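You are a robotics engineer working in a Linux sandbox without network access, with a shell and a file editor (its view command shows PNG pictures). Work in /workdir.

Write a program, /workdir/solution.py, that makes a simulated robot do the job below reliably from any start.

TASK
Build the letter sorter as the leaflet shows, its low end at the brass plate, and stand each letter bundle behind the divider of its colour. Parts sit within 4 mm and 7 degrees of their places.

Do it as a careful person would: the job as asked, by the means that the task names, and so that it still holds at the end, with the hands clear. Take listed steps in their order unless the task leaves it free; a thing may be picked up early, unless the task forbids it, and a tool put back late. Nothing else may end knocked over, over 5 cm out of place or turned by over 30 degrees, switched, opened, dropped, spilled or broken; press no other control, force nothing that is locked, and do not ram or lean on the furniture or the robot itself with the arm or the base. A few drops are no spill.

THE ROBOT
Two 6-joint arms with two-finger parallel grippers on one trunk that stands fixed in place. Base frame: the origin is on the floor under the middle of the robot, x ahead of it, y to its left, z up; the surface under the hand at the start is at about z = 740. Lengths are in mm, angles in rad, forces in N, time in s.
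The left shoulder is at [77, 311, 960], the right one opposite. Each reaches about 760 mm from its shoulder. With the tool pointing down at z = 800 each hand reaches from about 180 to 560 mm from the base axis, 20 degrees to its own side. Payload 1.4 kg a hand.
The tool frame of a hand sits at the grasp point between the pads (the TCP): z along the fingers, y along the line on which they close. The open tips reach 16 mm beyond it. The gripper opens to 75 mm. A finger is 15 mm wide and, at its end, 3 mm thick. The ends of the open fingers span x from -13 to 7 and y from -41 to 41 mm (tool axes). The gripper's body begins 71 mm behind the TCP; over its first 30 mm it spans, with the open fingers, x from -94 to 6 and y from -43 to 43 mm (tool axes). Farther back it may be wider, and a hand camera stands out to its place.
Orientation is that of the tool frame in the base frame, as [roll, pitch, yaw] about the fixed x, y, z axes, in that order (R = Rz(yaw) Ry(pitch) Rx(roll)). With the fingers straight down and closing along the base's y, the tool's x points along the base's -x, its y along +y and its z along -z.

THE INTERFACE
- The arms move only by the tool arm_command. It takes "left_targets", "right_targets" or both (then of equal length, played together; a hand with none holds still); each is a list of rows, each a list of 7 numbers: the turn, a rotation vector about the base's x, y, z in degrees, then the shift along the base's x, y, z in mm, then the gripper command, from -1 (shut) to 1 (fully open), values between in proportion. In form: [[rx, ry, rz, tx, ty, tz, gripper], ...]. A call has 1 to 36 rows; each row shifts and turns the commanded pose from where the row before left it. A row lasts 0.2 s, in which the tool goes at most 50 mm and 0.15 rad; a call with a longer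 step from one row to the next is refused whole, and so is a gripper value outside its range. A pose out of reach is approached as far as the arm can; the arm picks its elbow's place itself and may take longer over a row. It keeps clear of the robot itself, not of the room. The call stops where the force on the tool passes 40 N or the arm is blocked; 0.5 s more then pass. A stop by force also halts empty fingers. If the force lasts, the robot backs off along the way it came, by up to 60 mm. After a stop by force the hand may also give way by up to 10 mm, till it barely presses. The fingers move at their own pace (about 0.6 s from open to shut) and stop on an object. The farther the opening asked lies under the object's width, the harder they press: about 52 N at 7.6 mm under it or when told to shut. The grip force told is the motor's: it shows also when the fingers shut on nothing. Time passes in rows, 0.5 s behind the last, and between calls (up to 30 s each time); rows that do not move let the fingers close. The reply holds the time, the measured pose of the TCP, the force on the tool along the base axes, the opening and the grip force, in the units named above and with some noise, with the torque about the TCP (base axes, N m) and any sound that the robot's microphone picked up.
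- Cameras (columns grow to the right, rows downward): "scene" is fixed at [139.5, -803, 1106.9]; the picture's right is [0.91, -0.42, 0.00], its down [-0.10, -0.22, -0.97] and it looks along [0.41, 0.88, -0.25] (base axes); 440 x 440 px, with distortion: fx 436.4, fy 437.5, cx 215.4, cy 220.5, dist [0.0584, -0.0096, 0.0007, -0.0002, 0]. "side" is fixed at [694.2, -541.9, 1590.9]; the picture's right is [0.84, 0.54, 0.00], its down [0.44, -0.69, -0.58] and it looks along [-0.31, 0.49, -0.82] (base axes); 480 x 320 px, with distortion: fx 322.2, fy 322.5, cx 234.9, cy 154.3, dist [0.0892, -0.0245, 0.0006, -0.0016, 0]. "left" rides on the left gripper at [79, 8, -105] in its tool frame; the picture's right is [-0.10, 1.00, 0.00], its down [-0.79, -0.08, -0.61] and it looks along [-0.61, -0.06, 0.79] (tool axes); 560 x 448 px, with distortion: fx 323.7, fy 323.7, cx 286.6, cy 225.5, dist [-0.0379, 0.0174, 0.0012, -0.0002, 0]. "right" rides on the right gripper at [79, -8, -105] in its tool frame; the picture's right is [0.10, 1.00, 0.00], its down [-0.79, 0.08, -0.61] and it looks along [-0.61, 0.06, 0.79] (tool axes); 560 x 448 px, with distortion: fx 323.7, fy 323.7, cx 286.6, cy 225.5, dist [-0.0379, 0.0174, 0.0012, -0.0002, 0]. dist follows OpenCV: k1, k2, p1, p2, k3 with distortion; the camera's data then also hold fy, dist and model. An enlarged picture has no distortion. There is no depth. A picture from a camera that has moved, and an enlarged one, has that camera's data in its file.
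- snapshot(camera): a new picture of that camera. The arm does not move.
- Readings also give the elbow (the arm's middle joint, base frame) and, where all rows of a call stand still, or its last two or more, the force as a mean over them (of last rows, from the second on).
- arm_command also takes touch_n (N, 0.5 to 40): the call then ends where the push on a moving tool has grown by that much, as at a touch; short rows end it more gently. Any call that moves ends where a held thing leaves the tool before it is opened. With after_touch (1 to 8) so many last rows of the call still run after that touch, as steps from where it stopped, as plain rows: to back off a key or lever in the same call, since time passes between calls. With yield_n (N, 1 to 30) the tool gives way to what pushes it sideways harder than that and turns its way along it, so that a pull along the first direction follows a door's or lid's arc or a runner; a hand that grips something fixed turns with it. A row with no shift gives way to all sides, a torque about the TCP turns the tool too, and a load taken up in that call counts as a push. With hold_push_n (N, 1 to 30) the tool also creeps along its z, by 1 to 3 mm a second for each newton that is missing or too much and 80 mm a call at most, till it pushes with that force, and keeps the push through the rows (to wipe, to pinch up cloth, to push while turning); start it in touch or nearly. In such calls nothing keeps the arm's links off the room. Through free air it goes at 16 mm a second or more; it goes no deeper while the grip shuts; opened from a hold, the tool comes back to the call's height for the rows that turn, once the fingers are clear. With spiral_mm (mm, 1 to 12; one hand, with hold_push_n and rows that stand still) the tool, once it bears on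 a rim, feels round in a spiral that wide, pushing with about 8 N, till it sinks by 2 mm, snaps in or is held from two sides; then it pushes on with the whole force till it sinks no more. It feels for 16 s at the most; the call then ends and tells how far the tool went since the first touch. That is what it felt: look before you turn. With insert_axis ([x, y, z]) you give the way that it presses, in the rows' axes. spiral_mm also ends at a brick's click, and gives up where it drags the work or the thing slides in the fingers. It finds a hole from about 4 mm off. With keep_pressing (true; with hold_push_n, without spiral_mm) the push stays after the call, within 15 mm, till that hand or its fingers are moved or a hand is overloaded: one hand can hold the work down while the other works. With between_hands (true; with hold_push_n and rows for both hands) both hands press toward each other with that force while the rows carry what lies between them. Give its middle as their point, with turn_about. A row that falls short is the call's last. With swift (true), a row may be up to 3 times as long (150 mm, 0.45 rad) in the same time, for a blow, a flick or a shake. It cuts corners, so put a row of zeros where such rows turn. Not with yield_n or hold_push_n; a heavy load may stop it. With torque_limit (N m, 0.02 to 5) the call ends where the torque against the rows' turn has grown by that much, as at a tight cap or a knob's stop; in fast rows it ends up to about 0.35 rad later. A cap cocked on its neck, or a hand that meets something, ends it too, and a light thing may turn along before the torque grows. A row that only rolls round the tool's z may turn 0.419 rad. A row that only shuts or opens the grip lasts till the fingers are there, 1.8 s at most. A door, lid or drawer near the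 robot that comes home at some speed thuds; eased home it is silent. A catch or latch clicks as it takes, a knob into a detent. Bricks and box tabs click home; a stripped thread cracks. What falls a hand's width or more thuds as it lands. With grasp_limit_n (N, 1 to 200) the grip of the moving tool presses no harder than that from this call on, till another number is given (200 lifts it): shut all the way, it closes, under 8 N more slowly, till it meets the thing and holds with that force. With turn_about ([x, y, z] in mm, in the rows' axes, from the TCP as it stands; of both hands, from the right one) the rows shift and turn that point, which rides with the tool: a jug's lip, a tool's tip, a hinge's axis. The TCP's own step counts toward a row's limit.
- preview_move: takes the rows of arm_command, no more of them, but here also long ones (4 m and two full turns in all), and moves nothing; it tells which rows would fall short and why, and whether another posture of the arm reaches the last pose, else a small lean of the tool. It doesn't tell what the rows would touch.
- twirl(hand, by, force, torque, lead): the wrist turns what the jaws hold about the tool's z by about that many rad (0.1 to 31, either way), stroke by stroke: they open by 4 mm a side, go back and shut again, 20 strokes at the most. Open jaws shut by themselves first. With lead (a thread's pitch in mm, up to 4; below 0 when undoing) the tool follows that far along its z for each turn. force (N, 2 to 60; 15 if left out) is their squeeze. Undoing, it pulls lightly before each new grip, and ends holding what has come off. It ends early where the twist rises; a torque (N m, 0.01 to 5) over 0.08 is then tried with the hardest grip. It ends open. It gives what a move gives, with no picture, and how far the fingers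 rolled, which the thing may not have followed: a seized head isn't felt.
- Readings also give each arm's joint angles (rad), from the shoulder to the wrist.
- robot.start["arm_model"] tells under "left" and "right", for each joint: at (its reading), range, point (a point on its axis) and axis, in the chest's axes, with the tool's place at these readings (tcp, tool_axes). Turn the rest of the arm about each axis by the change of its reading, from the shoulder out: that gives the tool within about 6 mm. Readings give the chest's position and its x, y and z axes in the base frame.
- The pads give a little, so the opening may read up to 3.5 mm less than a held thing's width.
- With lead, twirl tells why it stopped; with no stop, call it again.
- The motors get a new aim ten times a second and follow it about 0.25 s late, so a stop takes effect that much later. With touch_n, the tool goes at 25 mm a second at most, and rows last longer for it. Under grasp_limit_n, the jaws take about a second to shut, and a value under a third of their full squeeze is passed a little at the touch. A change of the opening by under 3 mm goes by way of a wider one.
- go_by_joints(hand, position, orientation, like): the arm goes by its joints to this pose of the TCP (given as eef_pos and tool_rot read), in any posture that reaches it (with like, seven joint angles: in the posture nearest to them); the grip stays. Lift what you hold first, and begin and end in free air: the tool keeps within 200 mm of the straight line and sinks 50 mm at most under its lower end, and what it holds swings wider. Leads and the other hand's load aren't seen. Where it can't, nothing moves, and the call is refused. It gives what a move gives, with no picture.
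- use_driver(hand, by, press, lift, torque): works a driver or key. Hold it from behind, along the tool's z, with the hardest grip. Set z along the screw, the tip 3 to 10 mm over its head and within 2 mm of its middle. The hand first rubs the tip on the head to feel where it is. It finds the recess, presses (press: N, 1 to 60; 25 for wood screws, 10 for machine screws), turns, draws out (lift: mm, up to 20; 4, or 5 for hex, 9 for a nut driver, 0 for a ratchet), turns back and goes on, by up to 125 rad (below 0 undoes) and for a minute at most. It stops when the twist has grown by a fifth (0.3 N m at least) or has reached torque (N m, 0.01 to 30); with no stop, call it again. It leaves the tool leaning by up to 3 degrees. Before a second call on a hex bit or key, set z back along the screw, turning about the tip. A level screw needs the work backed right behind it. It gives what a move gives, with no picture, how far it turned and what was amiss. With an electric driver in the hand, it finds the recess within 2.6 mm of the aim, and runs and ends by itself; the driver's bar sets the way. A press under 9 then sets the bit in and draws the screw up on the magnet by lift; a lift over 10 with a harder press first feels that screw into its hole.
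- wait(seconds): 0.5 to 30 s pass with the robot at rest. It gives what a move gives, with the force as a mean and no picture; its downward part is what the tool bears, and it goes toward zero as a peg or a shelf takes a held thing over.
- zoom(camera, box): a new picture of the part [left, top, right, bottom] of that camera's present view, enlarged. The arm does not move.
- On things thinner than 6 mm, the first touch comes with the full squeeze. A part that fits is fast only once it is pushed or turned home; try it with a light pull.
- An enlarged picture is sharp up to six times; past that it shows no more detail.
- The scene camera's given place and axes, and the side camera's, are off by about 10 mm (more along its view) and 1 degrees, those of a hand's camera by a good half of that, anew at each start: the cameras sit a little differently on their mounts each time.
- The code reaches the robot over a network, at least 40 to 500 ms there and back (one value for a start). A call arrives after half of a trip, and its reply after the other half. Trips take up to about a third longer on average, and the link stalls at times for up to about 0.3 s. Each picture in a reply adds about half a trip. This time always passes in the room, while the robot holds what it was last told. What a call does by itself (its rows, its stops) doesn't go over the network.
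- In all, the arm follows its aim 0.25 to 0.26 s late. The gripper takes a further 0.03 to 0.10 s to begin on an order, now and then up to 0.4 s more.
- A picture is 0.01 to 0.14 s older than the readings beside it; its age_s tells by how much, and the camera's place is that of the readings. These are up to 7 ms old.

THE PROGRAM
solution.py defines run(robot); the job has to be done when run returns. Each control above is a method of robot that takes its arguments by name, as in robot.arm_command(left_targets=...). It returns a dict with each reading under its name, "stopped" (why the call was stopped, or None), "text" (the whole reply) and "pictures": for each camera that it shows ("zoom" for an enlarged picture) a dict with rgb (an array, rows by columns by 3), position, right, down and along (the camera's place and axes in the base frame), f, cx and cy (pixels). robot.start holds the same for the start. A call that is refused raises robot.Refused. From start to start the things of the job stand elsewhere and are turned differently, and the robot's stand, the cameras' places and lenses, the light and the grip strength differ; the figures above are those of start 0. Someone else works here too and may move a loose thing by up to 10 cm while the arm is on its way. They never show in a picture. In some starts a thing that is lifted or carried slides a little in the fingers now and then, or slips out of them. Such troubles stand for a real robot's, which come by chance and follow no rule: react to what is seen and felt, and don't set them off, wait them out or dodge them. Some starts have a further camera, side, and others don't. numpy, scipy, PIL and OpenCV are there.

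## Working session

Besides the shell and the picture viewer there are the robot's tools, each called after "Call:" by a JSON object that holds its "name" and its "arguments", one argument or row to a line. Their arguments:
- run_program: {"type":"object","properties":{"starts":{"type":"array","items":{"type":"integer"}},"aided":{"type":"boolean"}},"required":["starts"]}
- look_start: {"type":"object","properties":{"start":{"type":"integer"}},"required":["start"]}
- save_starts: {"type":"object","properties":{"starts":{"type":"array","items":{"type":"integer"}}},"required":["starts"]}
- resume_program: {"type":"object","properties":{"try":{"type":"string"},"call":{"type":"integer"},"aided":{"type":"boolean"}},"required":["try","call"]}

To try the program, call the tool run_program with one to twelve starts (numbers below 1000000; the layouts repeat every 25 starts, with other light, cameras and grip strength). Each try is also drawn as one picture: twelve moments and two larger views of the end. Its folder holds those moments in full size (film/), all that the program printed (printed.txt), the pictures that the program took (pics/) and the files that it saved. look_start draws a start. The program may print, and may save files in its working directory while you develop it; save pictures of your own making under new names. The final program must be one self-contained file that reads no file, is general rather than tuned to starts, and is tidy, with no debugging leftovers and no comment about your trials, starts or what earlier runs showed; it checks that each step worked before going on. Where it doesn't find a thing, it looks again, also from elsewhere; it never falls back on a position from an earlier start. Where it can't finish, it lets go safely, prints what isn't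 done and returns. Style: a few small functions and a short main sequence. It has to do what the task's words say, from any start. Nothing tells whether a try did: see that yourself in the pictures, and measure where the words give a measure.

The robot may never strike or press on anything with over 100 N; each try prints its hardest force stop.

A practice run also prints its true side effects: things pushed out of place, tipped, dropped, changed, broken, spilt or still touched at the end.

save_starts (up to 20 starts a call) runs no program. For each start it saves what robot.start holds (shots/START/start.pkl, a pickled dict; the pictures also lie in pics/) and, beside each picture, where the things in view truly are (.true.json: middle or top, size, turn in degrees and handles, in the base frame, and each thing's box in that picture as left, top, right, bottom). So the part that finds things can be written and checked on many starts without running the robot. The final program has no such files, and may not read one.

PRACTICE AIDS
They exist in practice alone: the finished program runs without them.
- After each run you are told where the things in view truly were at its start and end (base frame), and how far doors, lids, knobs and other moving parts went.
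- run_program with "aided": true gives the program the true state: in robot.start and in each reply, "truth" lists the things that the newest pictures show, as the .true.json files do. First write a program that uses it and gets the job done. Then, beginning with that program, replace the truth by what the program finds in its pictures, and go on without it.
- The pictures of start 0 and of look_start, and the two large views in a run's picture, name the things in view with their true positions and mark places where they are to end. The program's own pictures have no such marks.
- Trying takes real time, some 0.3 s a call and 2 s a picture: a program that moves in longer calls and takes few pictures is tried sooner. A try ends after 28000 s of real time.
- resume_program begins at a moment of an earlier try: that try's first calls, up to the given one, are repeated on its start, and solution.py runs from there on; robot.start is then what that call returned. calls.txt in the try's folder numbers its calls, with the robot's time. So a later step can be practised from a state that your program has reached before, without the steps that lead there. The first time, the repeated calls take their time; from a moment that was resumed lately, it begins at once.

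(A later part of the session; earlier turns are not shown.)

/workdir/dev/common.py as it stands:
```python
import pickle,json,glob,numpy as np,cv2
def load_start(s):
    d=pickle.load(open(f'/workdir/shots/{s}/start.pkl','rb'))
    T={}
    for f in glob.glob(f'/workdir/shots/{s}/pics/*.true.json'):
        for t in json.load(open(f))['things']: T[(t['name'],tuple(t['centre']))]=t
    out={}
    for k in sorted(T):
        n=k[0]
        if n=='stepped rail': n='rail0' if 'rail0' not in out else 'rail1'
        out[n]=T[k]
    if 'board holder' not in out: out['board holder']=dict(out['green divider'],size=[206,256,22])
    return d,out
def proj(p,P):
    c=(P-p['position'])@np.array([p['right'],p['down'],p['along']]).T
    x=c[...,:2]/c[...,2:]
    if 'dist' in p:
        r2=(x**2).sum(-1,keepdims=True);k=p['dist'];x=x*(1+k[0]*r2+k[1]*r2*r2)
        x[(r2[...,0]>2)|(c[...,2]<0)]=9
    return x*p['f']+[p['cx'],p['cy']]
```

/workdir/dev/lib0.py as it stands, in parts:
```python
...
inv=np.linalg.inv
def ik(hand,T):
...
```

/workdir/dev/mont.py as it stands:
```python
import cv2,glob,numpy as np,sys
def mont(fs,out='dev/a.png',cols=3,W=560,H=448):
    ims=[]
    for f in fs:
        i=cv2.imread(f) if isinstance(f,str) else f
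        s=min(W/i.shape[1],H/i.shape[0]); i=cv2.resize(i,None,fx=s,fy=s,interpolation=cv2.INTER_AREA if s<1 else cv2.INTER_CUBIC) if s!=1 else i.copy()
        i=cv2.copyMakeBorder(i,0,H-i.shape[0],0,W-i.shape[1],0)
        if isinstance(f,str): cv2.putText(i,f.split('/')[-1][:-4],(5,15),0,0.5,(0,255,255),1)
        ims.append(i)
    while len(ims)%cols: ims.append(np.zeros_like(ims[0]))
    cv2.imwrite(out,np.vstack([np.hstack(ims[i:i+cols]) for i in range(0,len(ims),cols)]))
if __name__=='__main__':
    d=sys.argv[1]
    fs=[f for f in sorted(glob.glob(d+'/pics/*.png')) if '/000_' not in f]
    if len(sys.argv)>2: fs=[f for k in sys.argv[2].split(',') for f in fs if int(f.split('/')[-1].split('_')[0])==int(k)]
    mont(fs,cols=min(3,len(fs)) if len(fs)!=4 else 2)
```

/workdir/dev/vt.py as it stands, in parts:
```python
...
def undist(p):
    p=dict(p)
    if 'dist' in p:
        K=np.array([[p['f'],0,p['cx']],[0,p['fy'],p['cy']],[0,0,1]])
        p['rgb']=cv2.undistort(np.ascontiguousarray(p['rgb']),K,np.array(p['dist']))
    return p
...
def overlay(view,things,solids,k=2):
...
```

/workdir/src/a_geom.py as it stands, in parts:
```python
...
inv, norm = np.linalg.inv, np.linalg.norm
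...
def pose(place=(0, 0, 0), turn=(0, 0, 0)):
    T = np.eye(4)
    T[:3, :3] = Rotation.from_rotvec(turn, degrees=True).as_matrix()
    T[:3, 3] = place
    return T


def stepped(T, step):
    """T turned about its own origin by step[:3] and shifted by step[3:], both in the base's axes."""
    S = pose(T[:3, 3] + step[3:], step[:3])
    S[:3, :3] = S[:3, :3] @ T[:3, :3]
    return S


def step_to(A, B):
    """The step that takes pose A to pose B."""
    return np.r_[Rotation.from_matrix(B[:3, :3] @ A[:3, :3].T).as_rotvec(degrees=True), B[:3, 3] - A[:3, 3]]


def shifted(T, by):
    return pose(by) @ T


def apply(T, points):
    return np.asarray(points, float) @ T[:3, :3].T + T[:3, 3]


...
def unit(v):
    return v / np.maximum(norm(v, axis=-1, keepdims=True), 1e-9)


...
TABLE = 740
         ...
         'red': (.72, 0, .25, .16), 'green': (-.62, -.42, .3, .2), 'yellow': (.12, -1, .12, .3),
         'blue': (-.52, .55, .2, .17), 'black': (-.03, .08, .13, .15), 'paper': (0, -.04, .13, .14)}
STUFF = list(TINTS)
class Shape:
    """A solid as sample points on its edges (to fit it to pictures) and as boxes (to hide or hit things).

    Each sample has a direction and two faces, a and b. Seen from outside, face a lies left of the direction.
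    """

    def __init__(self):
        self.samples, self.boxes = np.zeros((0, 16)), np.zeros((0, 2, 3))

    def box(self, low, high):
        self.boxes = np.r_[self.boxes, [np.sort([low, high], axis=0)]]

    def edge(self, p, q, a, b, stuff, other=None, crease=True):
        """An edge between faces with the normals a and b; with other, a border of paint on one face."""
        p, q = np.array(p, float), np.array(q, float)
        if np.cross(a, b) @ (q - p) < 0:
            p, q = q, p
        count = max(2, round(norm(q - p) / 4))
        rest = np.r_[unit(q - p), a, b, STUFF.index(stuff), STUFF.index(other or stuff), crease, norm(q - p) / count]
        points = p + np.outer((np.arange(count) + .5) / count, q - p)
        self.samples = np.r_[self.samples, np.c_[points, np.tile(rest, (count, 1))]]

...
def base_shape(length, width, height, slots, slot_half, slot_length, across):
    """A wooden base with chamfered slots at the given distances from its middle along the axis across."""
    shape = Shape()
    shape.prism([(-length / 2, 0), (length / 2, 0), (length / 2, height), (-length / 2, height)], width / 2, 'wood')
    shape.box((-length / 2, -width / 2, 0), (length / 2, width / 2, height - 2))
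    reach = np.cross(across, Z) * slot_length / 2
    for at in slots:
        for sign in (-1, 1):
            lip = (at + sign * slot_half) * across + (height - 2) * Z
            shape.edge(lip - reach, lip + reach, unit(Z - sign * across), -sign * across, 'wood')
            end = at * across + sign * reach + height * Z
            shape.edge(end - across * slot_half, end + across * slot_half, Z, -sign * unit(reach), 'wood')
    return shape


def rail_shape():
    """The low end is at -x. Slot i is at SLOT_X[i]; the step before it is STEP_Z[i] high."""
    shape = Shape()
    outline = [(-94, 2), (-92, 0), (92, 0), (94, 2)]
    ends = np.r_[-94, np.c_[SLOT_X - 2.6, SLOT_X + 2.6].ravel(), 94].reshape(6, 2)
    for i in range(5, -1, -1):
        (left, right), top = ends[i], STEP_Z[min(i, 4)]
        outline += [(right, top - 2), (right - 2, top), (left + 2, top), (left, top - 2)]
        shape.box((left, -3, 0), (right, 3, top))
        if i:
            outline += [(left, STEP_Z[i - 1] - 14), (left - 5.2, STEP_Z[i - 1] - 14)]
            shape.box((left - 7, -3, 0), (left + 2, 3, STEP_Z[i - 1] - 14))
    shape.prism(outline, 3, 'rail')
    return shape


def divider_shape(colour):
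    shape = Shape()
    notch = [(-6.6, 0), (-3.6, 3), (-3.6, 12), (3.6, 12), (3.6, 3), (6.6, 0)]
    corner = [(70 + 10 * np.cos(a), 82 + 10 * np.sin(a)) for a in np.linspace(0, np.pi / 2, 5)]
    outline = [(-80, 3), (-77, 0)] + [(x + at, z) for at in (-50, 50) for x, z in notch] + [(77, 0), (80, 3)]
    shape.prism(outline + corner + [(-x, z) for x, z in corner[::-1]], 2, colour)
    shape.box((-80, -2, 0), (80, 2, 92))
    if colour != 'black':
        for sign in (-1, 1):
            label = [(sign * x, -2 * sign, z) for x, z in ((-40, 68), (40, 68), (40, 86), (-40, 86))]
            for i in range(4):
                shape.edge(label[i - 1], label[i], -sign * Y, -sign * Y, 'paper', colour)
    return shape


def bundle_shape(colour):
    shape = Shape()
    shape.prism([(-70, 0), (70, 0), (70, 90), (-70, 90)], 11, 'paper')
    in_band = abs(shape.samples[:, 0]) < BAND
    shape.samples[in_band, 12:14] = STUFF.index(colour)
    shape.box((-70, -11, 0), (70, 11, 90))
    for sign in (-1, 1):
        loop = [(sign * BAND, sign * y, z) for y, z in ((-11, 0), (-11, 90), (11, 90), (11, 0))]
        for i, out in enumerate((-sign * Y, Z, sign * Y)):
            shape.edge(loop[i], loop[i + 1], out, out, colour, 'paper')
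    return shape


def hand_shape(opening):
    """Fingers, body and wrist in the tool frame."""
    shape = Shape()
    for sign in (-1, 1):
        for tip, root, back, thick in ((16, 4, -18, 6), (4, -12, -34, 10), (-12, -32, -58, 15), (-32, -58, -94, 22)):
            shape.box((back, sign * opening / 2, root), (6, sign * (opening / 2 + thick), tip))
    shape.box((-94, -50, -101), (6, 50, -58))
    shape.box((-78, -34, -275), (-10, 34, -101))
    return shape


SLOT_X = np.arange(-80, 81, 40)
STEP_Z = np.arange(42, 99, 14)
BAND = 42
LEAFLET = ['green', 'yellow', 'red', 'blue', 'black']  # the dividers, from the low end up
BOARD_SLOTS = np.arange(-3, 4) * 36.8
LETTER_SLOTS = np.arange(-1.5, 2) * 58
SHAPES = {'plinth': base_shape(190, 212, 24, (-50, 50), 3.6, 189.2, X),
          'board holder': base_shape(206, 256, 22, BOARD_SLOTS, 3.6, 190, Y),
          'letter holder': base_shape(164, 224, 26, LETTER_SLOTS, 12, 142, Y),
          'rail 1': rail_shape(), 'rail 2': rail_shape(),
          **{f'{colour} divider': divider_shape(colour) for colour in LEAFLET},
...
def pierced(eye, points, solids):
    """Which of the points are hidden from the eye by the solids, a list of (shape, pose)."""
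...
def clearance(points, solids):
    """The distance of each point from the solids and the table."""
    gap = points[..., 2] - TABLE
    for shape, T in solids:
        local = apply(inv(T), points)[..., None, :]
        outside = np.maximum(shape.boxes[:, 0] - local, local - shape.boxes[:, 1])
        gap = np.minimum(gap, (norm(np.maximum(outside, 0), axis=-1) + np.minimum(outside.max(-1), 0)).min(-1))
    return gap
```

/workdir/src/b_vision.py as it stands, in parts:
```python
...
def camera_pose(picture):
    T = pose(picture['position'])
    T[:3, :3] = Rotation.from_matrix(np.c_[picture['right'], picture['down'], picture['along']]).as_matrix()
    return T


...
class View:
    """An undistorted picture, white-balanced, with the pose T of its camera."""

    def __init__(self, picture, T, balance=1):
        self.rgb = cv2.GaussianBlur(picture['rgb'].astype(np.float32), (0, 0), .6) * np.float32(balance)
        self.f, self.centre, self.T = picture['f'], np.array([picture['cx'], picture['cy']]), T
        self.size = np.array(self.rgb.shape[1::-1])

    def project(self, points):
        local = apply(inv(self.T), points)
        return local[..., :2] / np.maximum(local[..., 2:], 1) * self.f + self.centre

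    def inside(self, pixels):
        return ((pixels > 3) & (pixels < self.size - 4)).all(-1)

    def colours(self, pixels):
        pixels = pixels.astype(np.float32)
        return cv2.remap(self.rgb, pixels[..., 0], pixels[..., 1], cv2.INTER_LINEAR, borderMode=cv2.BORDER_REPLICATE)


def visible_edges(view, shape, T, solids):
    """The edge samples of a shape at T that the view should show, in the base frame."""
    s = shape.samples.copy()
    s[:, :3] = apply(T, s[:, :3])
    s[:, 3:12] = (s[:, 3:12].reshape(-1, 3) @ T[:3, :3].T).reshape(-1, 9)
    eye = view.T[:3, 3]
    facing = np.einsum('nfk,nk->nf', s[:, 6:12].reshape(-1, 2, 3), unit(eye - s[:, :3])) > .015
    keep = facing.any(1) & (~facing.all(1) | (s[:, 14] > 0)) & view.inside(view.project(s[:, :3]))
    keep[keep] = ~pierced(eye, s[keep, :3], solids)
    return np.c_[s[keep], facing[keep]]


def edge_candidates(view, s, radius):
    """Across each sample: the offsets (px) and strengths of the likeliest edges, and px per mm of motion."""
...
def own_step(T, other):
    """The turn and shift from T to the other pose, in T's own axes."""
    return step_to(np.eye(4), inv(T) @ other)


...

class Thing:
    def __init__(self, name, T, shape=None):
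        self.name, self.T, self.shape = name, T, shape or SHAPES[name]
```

View /workdir/dev/a.png

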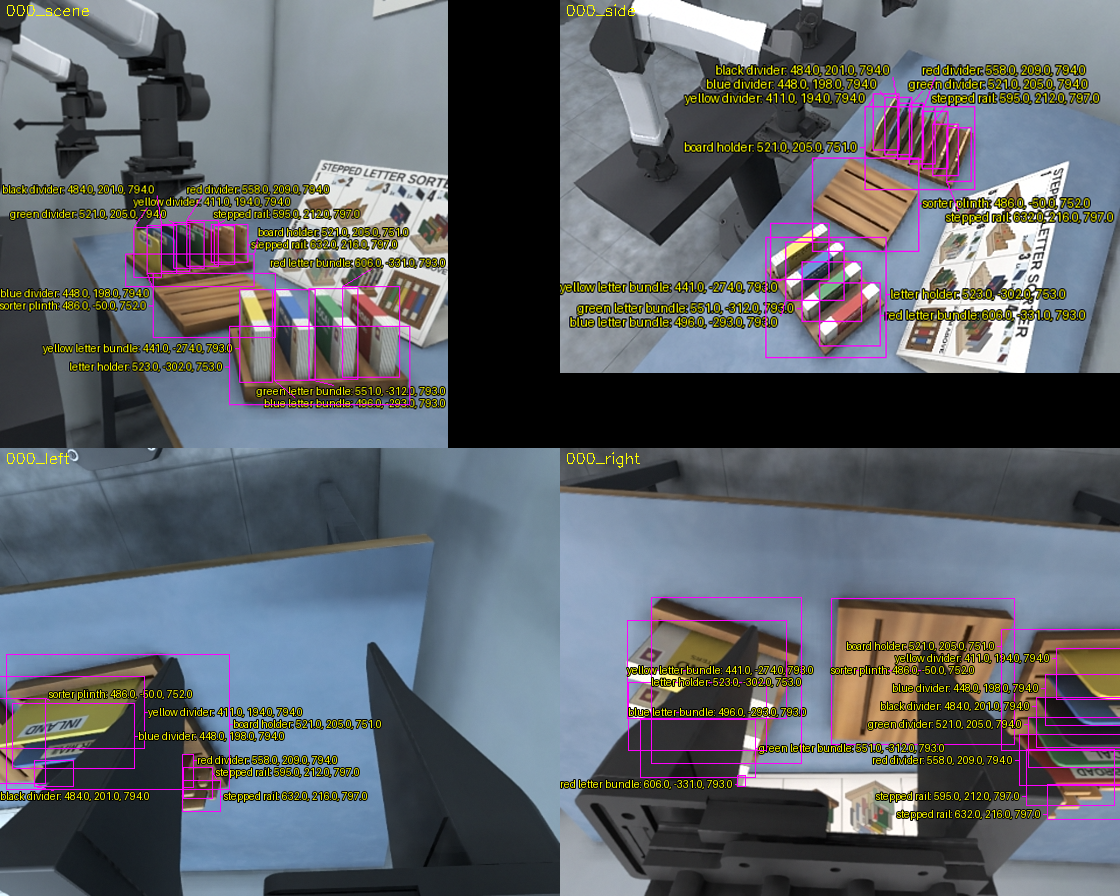

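```bash
cd /workdir; python3 -c "
import sys; sys.path.insert(0,'dev')
from vt import *
d,_=load_start(0)
print(d.keys())
m=d['arm_model']['left']
for k,v in m.items(): print(k,v)
for s in range(25):
    d,_=load_start(s)
    print(s,d['chest position'],d['arm_model']['left']['joints'][0]['point'] if 'joints' in d['arm_model']['left'] else '',list(d['pictures']),d['pictures']['left']['f'],d['pictures']['right']['f'],d['pictures']['left']['rgb'].shape,d['left_eef_pos'],d['right_eef_pos'])
"; ls runs/005_start10/pics | head -50; cat runs/005_start10/pics/018*.json;  cat runs/005_start10/pics/017*.json | head -c 900
```

```text
dict_keys(['stopped', 'text', 't', 'left_eef_pos', 'left_tool_rot', 'left_ft_force', 'left_ft_torque', 'left_gripper_width', 'left_gripper_force', 'left_joint angles', 'left_elbow', 'right_eef_pos', 'right_tool_rot', 'right_ft_force', 'right_ft_torque', 'right_gripper_width', 'right_gripper_force', 'right_joint angles', 'right_elbow', 'chest position', 'chest axes', 'pictures', 'arm_model'])
at [-0.59236, 0.08029, 0.0, 1.80921, 1.24669, 1.58162, -0.58992]
range [[-2.58309, 3.01942], [-1.53589, 2.05949], [0.0, 0.0], [0.03491, 3.05433], [-1.53589, 1.53589], [0.03491, 3.10669], [-2.05949, 2.05949]]
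point [[60.0, 300.0, -40.9], [76.6, 311.1, 0.0], [76.6, 311.1, 0.0], [94.2, 323.0, 263.2], [302.8, 463.4, 243.3], [335.9, 485.6, 169.6], [303.0, 464.0, 134.1]]
axis [[0.0, 0.0, -1.0], [-0.5583, 0.8296, 0.0], [0.0, 0.0, 0.0], [-0.5583, 0.8296, 0.0], [-0.5583, 0.8296, 0.0], [0.8296, 0.5583, 0.0053], [0.0017, -0.0119, 0.9999]]
slides [False, False, False, False, False, False, False]
tcp [258.8, 465.5, 3.1]
tool_axes [[-1.0, -0.0025, 0.0016], [-0.0025, 0.9999, 0.0119], [-0.0017, 0.0119, -0.9999]]
0 [-0.1, 0.1, 960.0]  ['scene', 'right', 'left', 'side'] 323.7 323.7 (448, 560, 3) [259.2, 465.3, 963.0] [303.3, -140.0, 963.8]
1 [-0.1, 0.1, 960.0]  ['scene', 'right', 'left', 'side'] 323.7 323.7 (448, 560, 3) [233.1, 494.4, 964.3] [283.1, -426.8, 962.0]
2 [-0.0, 0.1, 959.9]  ['scene', 'right', 'left', 'side'] 323.7 323.7 (448, 560, 3) [275.7, 439.0, 1007.9] [242.6, -481.7, 961.4]
3 [-0.0, 0.1, 960.1]  ['scene', 'right', 'left', 'side'] 323.7 323.7 (448, 560, 3) [240.1, 484.0, 963.4] [277.4, -436.1, 962.7]
4 [-0.0, 0.1, 960.0]  ['scene', 'right', 'left', 'side'] 323.7 323.7 (448, 560, 3) [267.3, 457.6, 961.6] [304.4, -136.5, 962.6]
5 [0.0, 0.0, 959.9]  ['scene', 'right', 'left', 'side'] 323.7 323.7 (448, 560, 3) [269.4, 447.0, 1003.5] [251.1, -477.3, 964.1]
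6 [0.0, 0.1, 959.9]  ['scene', 'right', 'left', 'side'] 323.7 323.7 (448, 560, 3) [265.6, 453.1, 994.8] [300.6, -144.7, 985.1]
7 [-0.1, -0.0, 959.9]  ['scene', 'right', 'left', 'side'] 323.7 323.7 (448, 560, 3) [255.1, 475.1, 962.9] [266.8, -451.0, 1012.0]
8 [0.0, 0.0, 960.2]  ['scene', 'right', 'left', 'side'] 323.7 323.7 (448, 560, 3) [241.2, 484.6, 1021.3] [276.9, -436.4, 960.7]
9 [-0.0, 0.1, 959.9]  ['scene', 'right', 'left', 'side'] 323.7 323.7 (448, 560, 3) [271.4, 453.0, 989.5] [311.7, -120.0, 962.9]
10 [-0.0, 0.2, 959.9]  ['scene', 'right', 'left', 'side'] 323.7 323.7 (448, 560, 3) [309.8, 245.8, 990.3] [319.5, -93.2, 964.0]
11 [0.0, 0.2, 960.0]  ['scene', 'right', 'left', 'side'] 323.7 323.7 (448, 560, 3) [250.7, 476.7, 964.5] [269.7, -448.3, 999.1]
12 [0.1, -0.0, 960.0]  ['scene', 'right', 'left', 'side'] 323.7 323.7 (448, 560, 3) [260.6, 460.3, 963.0] [302.0, -143.1, 963.5]
13 [-0.1, -0.2, 960.2]  ['scene', 'right', 'left', 'side'] 323.7 323.7 (448, 560, 3) [247.5, 477.1, 962.7] [322.2, -88.3, 963.7]
14 [-0.2, 0.0, 960.1]  ['scene', 'right', 'left', 'side'] 323.7 323.7 (448, 560, 3) [324.3, 226.9, 1005.1] [276.1, -435.9, 961.1]
15 [0.2, 0.0, 960.0]  ['scene', 'right', 'left', 'side'] 323.7 323.7 (448, 560, 3) [268.3, 454.6, 961.6] [302.0, -143.1, 962.6]
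16 [-0.1, 0.1, 959.8]  ['scene', 'right', 'left', 'side'] 323.7 323.7 (448, 560, 3) [262.7, 462.8, 989.1] [304.4, -137.1, 963.7]
17 [0.1, 0.3, 960.0]  ['scene', 'right', 'left', 'side'] 323.7 323.7 (448, 560, 3) [266.9, 458.7, 959.9] [256.4, -472.5, 962.6]
18 [0.0, -0.0, 960.1]  ['scene', 'right', 'left', 'side'] 323.7 323.7 (448, 560, 3) [257.2, 465.5, 963.6] [313.1, -118.7, 963.9]
19 [-0.1, 0.1, 960.0]  ['scene', 'right', 'left', 'side'] 323.7 323.7 (448, 560, 3) [278.0, 439.5, 961.3] [337.3, -204.5, 963.2]
20 [0.1, 0.1, 960.3]  ['scene', 'right', 'left', 'side'] 323.7 323.7 (448, 560, 3) [235.7, 487.3, 962.1] [280.2, -432.5, 961.8]
21 [0.1, -0.1, 960.2]  ['scene', 'right', 'left', 'side'] 323.7 323.7 (448, 560, 3) [352.8, 177.2, 963.7] [256.6, -462.7, 989.9]
22 [-0.0, -0.0, 960.0]  ['scene', 'right', 'left', 'side'] 323.7 323.7 (448, 560, 3) [250.5, 473.7, 963.0] [312.1, -119.2, 964.0]
23 [-0.1, -0.0, 960.0]  ['scene', 'right', 'left', 'side'] 323.7 323.7 (448, 560, 3) [258.7, 464.6, 962.6] [310.1, -126.3, 963.9]
24 [0.1, -0.2, 960.0]  ['scene', 'right', 'left', 'side'] 323.7 323.7 (448, 560, 3) [263.3, 455.7, 1007.6] [257.8, -468.4, 997.7]
000_left.json
000_left.png
000_right.json
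000_right.png
000_scene.json
000_scene.png
000_side.json
000_side.png
001_side.json
001_side.png
002_scene.json
002_scene.png
017_right.json
017_right.png
018_zoom.json
018_zoom.png
019_right.json
019_right.png
020_zoom.json
020_zoom.png
043_right.json
043_right.png
044_zoom.json
044_zoom.png
045_right.json
045_right.png
046_zoom.json
046_zoom.png
059_right.json
059_right.png
060_zoom.json
060_zoom.png
062_right.json
062_right.png
063_zoom.json
063_zoom.png
080_side.json
080_side.png
{"position": [381.1, -167.7, 1121.9], "right": [-0.9993, -0.0021, -0.038], "down": [-0.0316, 0.6014, 0.7983], "along": [0.0212, 0.7989, -0.6011], "f": 621.1, "cx": 253.7, "cy": 357.7, "age_s": 0.033}{"position": [381.0, -167.7, 1121.9], "right": [-0.9993, -0.002, -0.038], "down": [-0.0316, 0.6014, 0.7983], "along": [0.0212, 0.7989, -0.6012], "f": 323.7, "cx": 286.6, "cy": 225.5, "fy": 323.7, "dist": [-0.0379, 0.0174, 0.0012, -0.0002, 0], "model": "radial", "age_s": 0.053}
```

```bash
cd /workdir; rm -f dev/a.png; cat > dev/t4.py <<'EOF'
from vt import *
def pts(m): return dict(A=(6.5,m[0],16),B=(6.5,m[1],m[2]),C=(6.5,m[3],m[4]),I=(5.5,37.5,16),E=(m[5],37.5,16),F=(m[6],37.5,-25))
def fingers(m):
    P={k:np.array(v) for k,v in pts(m).items()};sh=Shape()
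    for sg in(-1,1):
        for a,b in ('CB','BA','AI','IE','EF'):
            p,q=P[a]*[1,sg,1],P[b]*[1,sg,1]
            if sg>0:p,q=q,p
            n=len(sh.samples);sh.edge(p,q,X-Z,X-Z,'black');sh.samples[n:,6:12]=np.r_[unit(X-Z),-unit(X-Z)]
    return sh
m=[39.3,44.3,-13.2,58.8,-50,-7,-37.1]
sh=Thing('f',np.eye(4),fingers(m));out=[]
for s in range(25):
    d,_=load_start(s)
    for h in ('left','right'):
        p=undist(d['pictures'][h]);Tt=pose(d[h+'_eef_pos']);Tt[:3,:3]=Rotation.from_euler('xyz',d[h+'_tool_rot']).as_matrix()
        T0=inv(Tt)@camera_pose(p);v=View(p,T0.copy())
        q=fit([v],[sh],[],[(v,T0,[.6,.6,.6,6,6,9],None)],[60,12,4])[sh]
        out.append((q[0],s,h,overlay(v,[sh],[],1)[130:448],own_step(T0,v.T)))
out.sort(key=lambda o:o[0])
for o in out[:10]: print(o[:3],o[4])
mont([o[3] for o in out[:5]+out[-1:]],cols=2,H=318)
EOF
python3 dev/t4.py
```

```text
(np.float64(0.2932122955189677), 22, 'right') [ -0.05  -0.15  -0.83   0.28  11.39 -17.01]
(np.float64(0.33489431593922614), 12, 'right') [ 0.62  0.08  0.18  6.98  6.53 10.28]
(np.float64(0.3504939132009411), 16, 'right') [ 0.69  0.01 -0.05 -0.4   1.46  0.49]
(np.float64(0.3648940987982798), 13, 'right') [ 0.33 -0.1   0.2  -4.55  7.29  1.74]
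(np.float64(0.37993670348803843), 4, 'right') [ 0.67 -0.1  -0.08 -0.85  1.36 -1.69]
(np.float64(0.38344050073183855), 0, 'right') [ 0.59 -0.05 -0.37  3.38  3.51 -3.85]
(np.float64(0.4080215735792191), 18, 'right') [ 0.48  0.34  0.46  1.38 -0.75  7.79]
(np.float64(0.5102627950871851), 14, 'left') [ 0.56 -0.16 -0.    4.24  0.78  6.85]
(np.float64(0.5347693939674667), 21, 'left') [ 0.67  0.01  0.68  2.07  4.03 -1.96]
(np.float64(0.5440730201297982), 6, 'right') [ 0.47 -0.08 -0.25 -1.32  7.94  0.49]
```

View /workdir/dev/a.png

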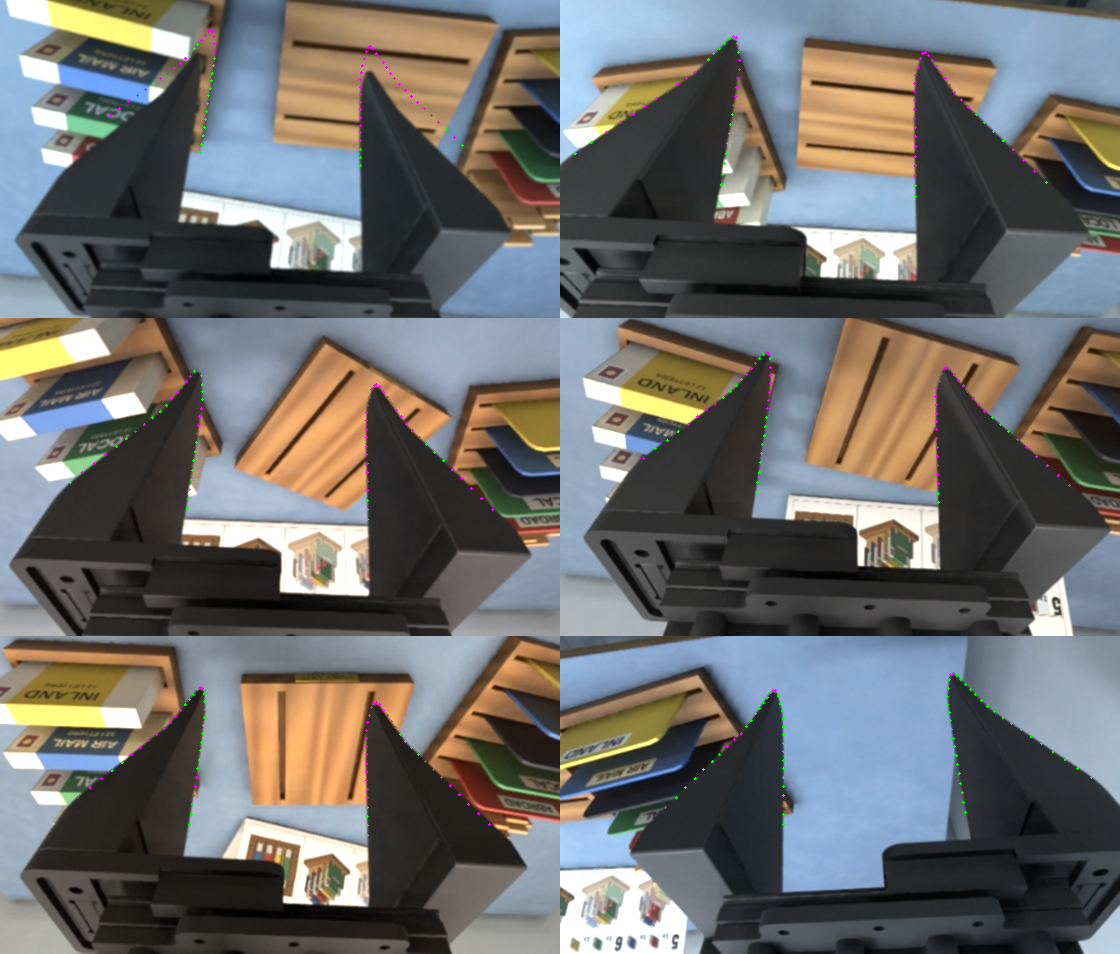

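```bash
cd /workdir; python3 - <<'EOF'
import re
s=open('src/a_geom.py').read()
s=s.replace("'paper': (0, -.04, .13, .14)}","'paper': (0, -.04, .13, .14),\n         'finger': (0, 0, .3, .35)}")
open('src/a_geom.py','w').write(s)
EOF
cat > dev/t4.py <<'EOF'
from vt import *
def pts(m): return [(6.5,m[3],-45),(6.5,m[1],-13),(6.5,m[2],2),(6.5,m[0],16),(6.5,37.5,16),(m[4],37.5,16),(m[5],37.5,-4),(m[6],37.5,-25)]
def fingers(m):
    P=np.array(pts(m));sh=Shape()
    for sg in(-1,1):
        for p,q in zip(P[:-1]*[1,sg,1],P[1:]*[1,sg,1]):
            if sg>0:p,q=q,p
            n=len(sh.samples);sh.edge(p,q,X-Z,X-Z,'finger');sh.samples[n:,6:12]=np.r_[unit(X-Z),-unit(X-Z)]
    return sh
m=np.array([39.3,44.3,41.7,56.8,-7,-22,-37.1])
V={}
for s in range(25):
    d,_=load_start(s)
    for h in ('left','right'):
        p=undist(d['pictures'][h]);Tt=pose(d[h+'_eef_pos']);Tt[:3,:3]=Rotation.from_euler('xyz',d[h+'_tool_rot']).as_matrix()
        V[s,h]=(View(p,inv(Tt)@camera_pose(p)),inv(Tt)@camera_pose(p))
def fitall(m,first,rot=.6):
    sh=Thing('f',np.eye(4),fingers(m));E=[];Q=[]
    for k,(v,T0) in V.items():
        if first: v.T=T0.copy()
        q=fit([v],[sh],[],[(v,T0,[rot]*3+[6,6,9],None)],[60,12,4] if first else [4])[sh]
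        E.append(step_to(T0,v.T));Q.append(q[0])
    return np.array(E),np.array(Q)
E,Q=fitall(m,True);print(Q,E.mean(0),E.std(0))
def rs(m):
    sh=fingers(m);r=[]
    for k,(v,T0) in V.items():
        s=visible_edges(v,sh,np.eye(4),[]);off,st,g,w=edge_candidates(v,s,4)
        j=(st/(1+(off/2)**2)**2).argmax(1);o=off[np.arange(len(j)),j];o=np.clip(o,-3,3);r.append((np.log1p(o**2)*w).sum()/w.sum())
    return np.mean(r)
for it in range(8):
    E,Q=fitall(m,False,.05)
    for i in range(7):
        D=np.array((-.6,-.2,0,.2,.6))*(1 if i>3 else .4)
        c=[rs(m+np.eye(7)[i]*dd) for dd in D];m[i]+=D[int(np.argmin(c))]
    print(m,rs(m),Q.mean(),E.mean(0),E.std(0))
E,Q=fitall(m,True);print(Q,E.mean(0),E.std(0))
EOF
python3 dev/t4.py
```

```text
[0.9  0.95 0.95 0.95 0.92 0.97 0.94 0.98 0.94 0.85 0.94 0.92 0.97 0.86 0.95 0.97 0.92 0.97 0.91 0.95 0.92 0.95 0.94 0.95 0.97 0.94 0.93 0.89 0.96 0.95 0.95
 0.94 0.91 0.92 0.95 0.97 0.96 0.97 0.91 0.98 0.94 0.97 0.94 0.97 0.95 0.88 0.96 0.94 0.94 0.95] [-0.04  0.83  0.02 -3.37 -0.69  0.89] [0.36 0.28 0.25 4.49 3.64 6.52]
[ 39.06  44.3   41.46  57.04  -7.2  -22.   -36.5 ] 0.373089829550474 0.8518348480879244 [-0.    0.01  0.   -2.04 -0.68  1.83] [0.02 0.   0.01 4.62 3.79 6.47]
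[ 38.82  44.22  41.46  57.28  -7.   -22.2  -35.9 ] 0.3276723043287308 0.8784968137878935 [-0.    0.01  0.   -2.07 -0.68  1.84] [0.02 0.   0.01 4.6  3.78 6.45]
[ 38.58  44.14  41.46  57.52  -6.8  -22.4  -35.7 ] 0.31319542054161437 0.8999448064414033 [-0.    0.    0.   -2.07 -0.67  1.81] [0.02 0.01 0.01 4.6  3.77 6.45]
[ 38.58  44.14  41.46  57.52  -6.8  -22.6  -35.7 ] 0.31111785642259593 0.9069232785288303 [ 0.    0.   -0.   -2.1  -0.66  1.85] [0.02 0.01 0.01 4.61 3.77 6.42]
[ 38.5   44.14  41.46  57.52  -6.8  -22.6  -35.9 ] 0.3085404711042058 0.9069039859420525 [-0.    0.   -0.   -2.13 -0.66  1.95] [0.02 0.01 0.01 4.61 3.77 6.44]
[ 38.5   44.14  41.46  57.52  -7.   -22.6  -35.9 ] 0.31012451679720754 0.9103726269224245 [ 0.    0.   -0.   -2.14 -0.66  1.97] [0.02 0.01 0.01 4.61 3.77 6.42]
[ 38.5   44.14  41.46  57.52  -7.   -22.6  -36.1 ] 0.30921665438122886 0.9111598620096841 [-0.    0.   -0.   -2.15 -0.66  2.01] [0.02 0.01 0.01 4.61 3.77 6.43]
[ 38.5   44.14  41.46  57.52  -7.   -22.6  -36.1 ] 0.30914494189457487 0.9121072418750694 [ 0.    0.   -0.   -2.17 -0.66  2.03] [0.02 0.01 0.01 4.61 3.77 6.42]
[0.96 0.95 0.97 0.95 0.93 0.98 0.97 0.99 0.98 0.89 0.95 0.95 0.98 0.89 0.96 0.98 0.94 0.98 0.91 0.97 0.92 0.97 0.97 0.97 0.98 0.93 0.93 0.92 0.94 0.98 0.94
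 0.94 0.91 0.95 0.97 0.98 0.97 0.99 0.98 0.98 0.93 0.98 0.92 0.98 0.97 0.9  0.98 0.93 0.94 0.97] [-0.04 -0.02  0.02 -2.16 -0.69  2.15] [0.35 0.27 0.27 4.56 3.64 6.5 ]
```

```bash
cd /workdir; python3 - <<'EOF'
s=open('src/a_geom.py').read()
s=s.replace('''    """A solid as sample points on its edges (to fit it to pictures) and as boxes (to hide or hit things).

    Each sample has a direction and two faces, a and b. Seen from outside, face a lies left of the direction.
    """

    def __init__(self):
        self.samples, self.boxes = np.zeros((0, 16)), np.zeros((0, 2, 3))

    def box(self, low, high):
        self.boxes = np.r_[self.boxes, [np.sort([low, high], axis=0)]]
''','''    """A solid as boxes (to hide or hit things), coloured spots (to find it) and edge samples (to fit it).

    A spot is a point, its normal and its stuff. A sample is a point, a direction, the normals and the stuffs of its
    faces a and b, whether it shows between them, and its length. Seen from outside, a lies left of the direction.
    """

    def __init__(self):
        self.boxes, self.spots, self.samples = np.zeros((0, 2, 3)), np.zeros((0, 7)), np.zeros((0, 16))

    def box(self, low, high, stuff=None):
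        low, high = np.sort([low, high], axis=0)
        self.boxes = np.r_[self.boxes, [[low, high]]]
        for normal in (X, -X, Y, -Y, Z) if stuff else ():
            self.patch(np.where(normal > 0, high, low), np.where(normal < 0, low, high), normal, stuff)

    def patch(self, low, high, normal, stuff, pitch=18):
        counts = np.round(np.subtract(high, low) / pitch).astype(int) + np.equal(low, high)
        points = low + np.subtract(high, low) * (np.indices(counts).reshape(3, -1).T + .5) / np.maximum(counts, 1)
        self.spots = np.r_[self.spots, np.c_[points, np.tile([*normal, STUFF.index(stuff)], (len(points), 1))]]
''')
s=s.replace('''    shape.box((-length / 2, -width / 2, 0), (length / 2, width / 2, height - 2))
''','''    corner = np.array([length / 2, width / 2, 0])
    shape.box(-corner, corner + (height - 2) * Z, 'wood')
    for out, along in ((X, Y), (-X, Y), (Y, X), (-Y, X)):
        beside = out * (corner + 12)
        shape.patch(beside - along * corner, beside + along * corner, Z, 'table', pitch=9)
''')
s=s.replace("shape.box((left, -3, 0), (right, 3, top))","shape.box((left, -3, 0), (right, 3, top), 'rail')")
s=s.replace("shape.box((-80, -2, 0), (80, 2, 92))","shape.box((-80, -2, 0), (80, 2, 92), colour)")
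s=s.replace('''    if colour != 'black':
        for sign in (-1, 1):''','''    if colour != 'black':
        shape.spots[(abs(shape.spots[:, 0]) < 40) & (shape.spots[:, 2] > 68), 6] = STUFF.index('paper')
        for sign in (-1, 1):''')
s=s.replace('''    in_band = abs(shape.samples[:, 0]) < BAND
    shape.samples[in_band, 12:14] = STUFF.index(colour)
    shape.box((-70, -11, 0), (70, 11, 90))
''','''    shape.box((-70, -11, 0), (70, 11, 90), 'paper')
    shape.samples[abs(shape.samples[:, 0]) < BAND, 12:14] = STUFF.index(colour)
    shape.spots[abs(shape.spots[:, 0]) < BAND, 6] = STUFF.index(colour)
''')
s=s.replace("BAND = 42","BAND = 40")
s=s.replace('''    shape.box((-78, -34, -275), (-10, 34, -101))
    return shape
''','''    shape.box((-78, -34, -275), (-10, 34, -101))
    return shape


def finger_outlines():
    """The outlines of the open fingers as their hand's camera sees them, in the tool frame."""
    shape, toward = Shape(), unit(X - Z)
    outline = np.array([(8, 57.5, -46.5), (8, 44.1, -14.5), (8, 41.5, .5), (8, 38.5, 14.5), (8, 37.5, 14.5),
                        (-5.5, 37.5, 14.5), (-21.1, 37.5, -5.5), (-34.6, 37.5, -26.5)])
    for line in (outline[::-1], outline * (1, -1, 1)):
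        for p, q in zip(line, line[1:]):
            shape.edge(p, q, toward, -toward, 'finger')
    return shape
''')
s=s.replace("if np.cross(a, b) @ (q - p) < 0:","if np.cross(a, b) @ (q - p) < -1e-6:")
s=s.replace('''    """The distance of each point from the solids and the table."""
    gap = points[..., 2] - TABLE
''','''    """The distance of each point from the solids, below zero inside."""
    gap = np.inf
''')
open('src/a_geom.py','w').write(s)

s=open('src/b_vision.py').read()
s=s.replace('''    """An undistorted picture, white-balanced, with the pose T of its camera."""

    def __init__(self, picture, T, balance=1):
''','''    """An undistorted picture with the pose T of its camera, and the solids that ride on the camera."""

    def __init__(self, picture, T, balance=1, riders=()):
''')
s=s.replace('''        self.size = np.array(self.rgb.shape[1::-1])
''','''        self.size, self.riders = np.array(self.rgb.shape[1::-1]), riders
''')
s=s.replace('''    def colours(self, pixels):''','''    def hidden(self, points, solids):
        return pierced(self.T[:3, 3], points, [(shape, self.T @ T) for shape, T in self.riders] + solids)

    def colours(self, pixels):''')
s=s.replace('''    eye = view.T[:3, 3]
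    facing = np.einsum('nfk,nk->nf', s[:, 6:12].reshape(-1, 2, 3), unit(eye - s[:, :3])) > .015
''','''    facing = np.einsum('nfk,nk->nf', s[:, 6:12].reshape(-1, 2, 3), unit(view.T[:3, 3] - s[:, :3])) > .015
''')
s=s.replace("keep[keep] = ~pierced(eye, s[keep, :3], solids)","keep[keep] = ~view.hidden(s[keep, :3], solids)")
s=s[:s.index('class Thing')].rstrip()+'\n'
open('src/b_vision.py','w').write(s)
EOF
cat > src/c_hand.py <<'EOF'


# ---------------------------------------------------------------- the hands

DOWN = pose(turn=180 * Y)  # fingers down, camera toward the robot
UPPER_ARM, FOREARM = 264, 252.2
HAND_CORNERS = np.array([(x, y, z) for x, z in ((0, 16), (-94, -58), (95, -90)) for y in (-40, 40)])


class Trouble(Exception):
    """A step has not worked."""


def posture(shoulder, T):
    """How far (mm) tool poses lie within an arm's reach, and the heading (degrees) that its joints add up to."""
    wrist = T[..., :3, 3] + T[..., :3, :3] @ (-44, 0, -166.3) - shoulder
    swing = np.arctan2(wrist[..., 1], wrist[..., 0])
    cos, sin = np.cos(swing)[..., None], np.sin(swing)[..., None]
    x, y, up = (T[..., i, :3] * (-1, 1, -1) for i in range(3))
    ahead, aside = cos * x + sin * y, cos * y - sin * x
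    pitch, roll = np.arctan2(ahead[..., 2], up[..., 2]), np.arctan2(aside[..., 0], aside[..., 1])
    out, high = norm(wrist[..., :2], axis=-1) + 74 * np.sin(pitch) - 20, wrist[..., 2] + 74 * np.cos(pitch)
    span = np.hypot(out, high)
    elbow = np.arccos(np.clip((span ** 2 - UPPER_ARM ** 2 - FOREARM ** 2) / (2 * UPPER_ARM * FOREARM), -1, 1))
    lift = np.arctan2(out, high) - np.arctan2(FOREARM * np.sin(elbow), UPPER_ARM + FOREARM * np.cos(elbow))
    bend = pitch + 2.9 - lift - elbow
    margins = [511 - span, span - 200, out - 60, 200 * (1.51 - abs(bend)), 200 * (2.02 - abs(roll))]
    return np.min(margins, axis=0), np.degrees(swing + roll)


class Hand:
    """One arm. Its tool is told to be at aim and read to be at read; the pictures show it at T."""

    def __init__(self, robot, name):
        self.robot, self.name, self.side = robot, name, 1 if name == 'left' else -1
        self.shoulder = np.array([60, 300 * self.side, 960])
        self.error, self.balance, self.opening = np.zeros(6), np.ones(3), 75
        self.part = self.hold = None  # what it carries, and that thing's pose in the tool frame
        self.note(robot.start)
        self.aim, self.lens = self.read, robot.start['pictures'][name]
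        self.given_mount = self.mount = inv(self.read) @ camera_pose(self.lens)

    @property
    def T(self):
        return stepped(self.read, self.error)

    def note(self, reply):
        self.read = pose(reply[f'{self.name}_eef_pos'])
        self.read[:3, :3] = Rotation.from_euler('xyz', reply[f'{self.name}_tool_rot']).as_matrix()
        self.width = reply[f'{self.name}_gripper_width']
        self.shape = hand_shape(self.width)
        if self.part:
            self.part.T = self.T @ self.hold

    def reach(self, T):
        return posture(self.shoulder, T)[0]

    def outline(self):
        """The points of the tool frame that may hang lowest."""
        return np.r_[HAND_CORNERS, apply(self.hold, self.part.corners)] if self.part else HAND_CORNERS

    def eased(self, T):
        """T, leaned outward about the foot of what it carries as far as it takes to bring it into reach."""
        foot, outline = apply(T, self.hold[:3, 3] if self.part else 16 * Z), self.outline()
        axis, floor = unit(np.cross(foot - self.shoulder, Z)), apply(T, outline)[:, 2].min()
        for lean in np.r_[0:6:.5, 6:60:2]:
            leaned = pose(foot, axis * lean) @ shifted(T, -foot)
            leaned = shifted(leaned, Z * (floor - apply(leaned, outline)[:, 2].min()))
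            if self.reach(stepped(leaned, -self.error)) > 0:
                return leaned
        raise Trouble(f'the {self.name} hand cannot reach {T[:3, 3].round()}')

    def follow(self, poses, pace=30, slack=False):
        """Moves through the poses at pace (mm a row); with slack, the aim first lets go of its lead on the tool."""
        offset, rows = step_to(self.T, self.read if slack else self.aim), []
        for T in poses:
            step = step_to(self.aim, stepped(T, offset))
            count = int(np.ceil(max(norm(step[3:]), 4 * norm(step[:3]), .1) / pace))
            rows += [step / count] * count
            self.aim = stepped(self.aim, step)
        rows = np.c_[rows + [np.zeros(6)], np.full(len(rows) + 1, self.opening / 37.5 - 1)].tolist()
        for first in range(0, len(rows), 36):
            reply = self.robot.arm_command(**{f'{self.name}_targets': rows[first:first + 36]})
            self.note(reply)
            if reply['stopped']:
                self.aim = self.read
                raise Trouble(f'the {self.name} hand was stopped: {reply["stopped"]}')

    def go(self, goal, pace=10):
        """Moves straight to the goal."""
        step = step_to(self.T, goal)
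        count = 1 + int(norm(step[3:]) / 20)
        self.follow([self.eased(stepped(self.T, step * (i + 1) / count)) for i in range(count)], pace)

    def raised(self, T, height):
        return shifted(T, Z * max(0, height - apply(T, self.outline())[:, 2].min()))

    def travel(self, goal, height):
        """Moves up, and across to above the goal, with everything that it carries above height."""
        start, shift = self.T, (goal - self.T)[:3, 3]
        rise = self.raised(start, height)[2, 3] - start[2, 3]
        path = [shifted(start, Z * up) for up in np.linspace(0, rise, 1 + int(np.ceil(rise / 20)))]
        turn = Z * (posture(self.shoulder, goal)[1] - posture(self.shoulder, start)[1])
        rest = own_step(stepped(start, np.r_[turn, 0, 0, 0]), goal)[:3]
        for share in np.linspace(0, 1, 2 + int(max(norm(shift), 4 * norm(turn), 4 * norm(rest)) / 26)):
            path.append(self.raised(stepped(start @ pose(turn=rest * share), np.r_[turn, shift] * share), height))
        self.follow([self.eased(T) for T in path], slack=True)

    def grip(self, opening):
        """Opens or shuts the fingers and returns how wide they then stand."""
        self.opening = opening
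        self.note(self.robot.arm_command(**{f'{self.name}_targets': [[0] * 6 + [opening / 37.5 - 1]] * 3}))
        return self.width

    def look(self, focus=None):
        """A view through the hand's camera, enlarged on the points in focus."""
        whole = View(self.lens, self.T @ self.mount)
        box = np.array([(0, 0), whole.size])
        if focus is not None:
            pixels = whole.project(focus)
            box = np.clip([pixels.min(0) - 15, pixels.max(0) + 15], box - [[0], [80]] * (box > 0) - box * [[0], [1]] + [[0], [160]], whole.size - [[80], [0]])
        picture = self.robot.zoom(camera=self.name, box=box.ravel().tolist())['pictures']['zoom']
        self.read = camera_pose(picture) @ inv(self.given_mount)
        return View(picture, self.T @ self.mount, self.balance, [(self.shape, inv(self.mount))])

    def aimed(self, eye, target):
        """The tool pose with the camera at eye that shows the target in the open, beyond the fingertips."""
        along = unit(np.subtract(target, eye))
        right = unit(np.cross(Z, along))
        camera = pose(eye)
        camera[:3, :3] = np.c_[right, np.cross(along, right), along]
        return camera @ pose(turn=-17 * X) @ inv(self.mount)
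EOF
python3 - <<'EOF'
s=open('/workdir/src/c_hand.py').read()
a=s.index("            box = np.clip([pixels.min(0)");b=s.index("\n",a)
s=s[:a]+"            box = np.clip([pixels.min(0) - 15, pixels.max(0) + 15], [[0], [80]], whole.size - [[80], [0]])"+s[b:]
open('/workdir/src/c_hand.py','w').write(s)
EOF
cat > dev/e5.py <<'EOF'
def run(robot):
    import pickle
    out=[]
    hands=[Hand(robot,n) for n in ('left','right')]
    for h in hands:
        for eye,t in (((170,190*h.side,1130),(400,150*h.side,760)),((230,330*h.side,1130),(500,30*h.side,760))):
            h.travel(h.aimed(eye,t),900)
            v=h.look()
            print(h.name,step_to(h.aim,h.read).round(1),(h.T@h.mount)[:3,3].round())
EOF
cat > dev/build.sh <<'EOF'
#!/bin/bash
# usage: build.sh extra files...
cd /workdir
cat src/[a-z]_*.py > solution.py
for f in "$@"; do echo >> solution.py; echo >> solution.py; cat dev/$f.py >> solution.py; done
python3 -m py_compile solution.py && wc -l solution.py
EOF
chmod +x dev/build.sh; dev/build.sh e5
cat > dev/fake.py <<'EOF'
import sys; sys.path.insert(0,'/workdir/dev')
from common import load_start
import numpy as np
from scipy.spatial.transform import Rotation as Rot
from lib0 import ik
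class Fake:
    """kinematics only"""
    def __init__(s,st):
        s.start,_=load_start(st);s.r=dict(s.start);s.rows=0;s.calls=0
        s.T={}
        for h in('left','right'):
            T=np.eye(4);T[:3,3]=s.r[h+'_eef_pos'];T[:3,:3]=Rot.from_euler('xyz',s.r[h+'_tool_rot']).as_matrix();s.T[h]=T
        s.M={}
        for h in s.T:
            p=s.start['pictures'][h];C=np.eye(4);C[:3,3]=p['position'];C[:3,:3]=np.c_[p['right'],p['down'],p['along']];s.M[h]=np.linalg.inv(s.T[h])@C
    def arm_command(s,**k):
        s.calls+=1
        for h in s.T:
            for r in k.get(h+'_targets',[]):
                assert np.linalg.norm(r[3:6])<=50 and np.linalg.norm(r[:3])<=8.59,r
                T=s.T[h];T[:3,:3]=Rot.from_rotvec(r[:3],degrees=True).as_matrix()@T[:3,:3];T[:3,3]+=r[3:6];s.rows+=1
                q,d=ik(h,T)
                if q is None or d>514 or abs(q[3])>1.536 or abs(q[5])>2.059 or q[1]<-1.53 or q[2]>3.05: print('  UNREACHABLE',h,T[:3,3],q,d)
                s.r[h+'_gripper_width']=(r[6]+1)*37.5
            s.r[h+'_eef_pos']=list(s.T[h][:3,3]);s.r[h+'_tool_rot']=list(Rot.from_matrix(s.T[h][:3,:3]).as_euler('xyz'))
        return dict(s.r)
    def zoom(s,camera,box):
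        p=dict(s.start['pictures'][camera]);C=s.T[camera]@s.M[camera]
        p.update(position=C[:3,3],right=C[:3,0],down=C[:3,1],along=C[:3,2]);return dict(pictures=dict(zoom=p))
if __name__=='__main__':
    exec(open('/workdir/solution.py').read())
    f=Fake(int(sys.argv[1]));run(f);print(f.calls,f.rows)
EOF
python3 dev/fake.py 0
```

```text
529 solution.py
left [-0.  0.  0.  0.  0.  0.] [ 170.  190. 1130.]
left [-0.  0.  0.  0. -0.  0.] [ 230.  330. 1130.]
right [ 0. -0. -0.  0.  0.  0.] [ 170. -190. 1130.]
right [ 0. -0.  0. -0.  0.  0.] [ 230. -330. 1130.]
4 40
```

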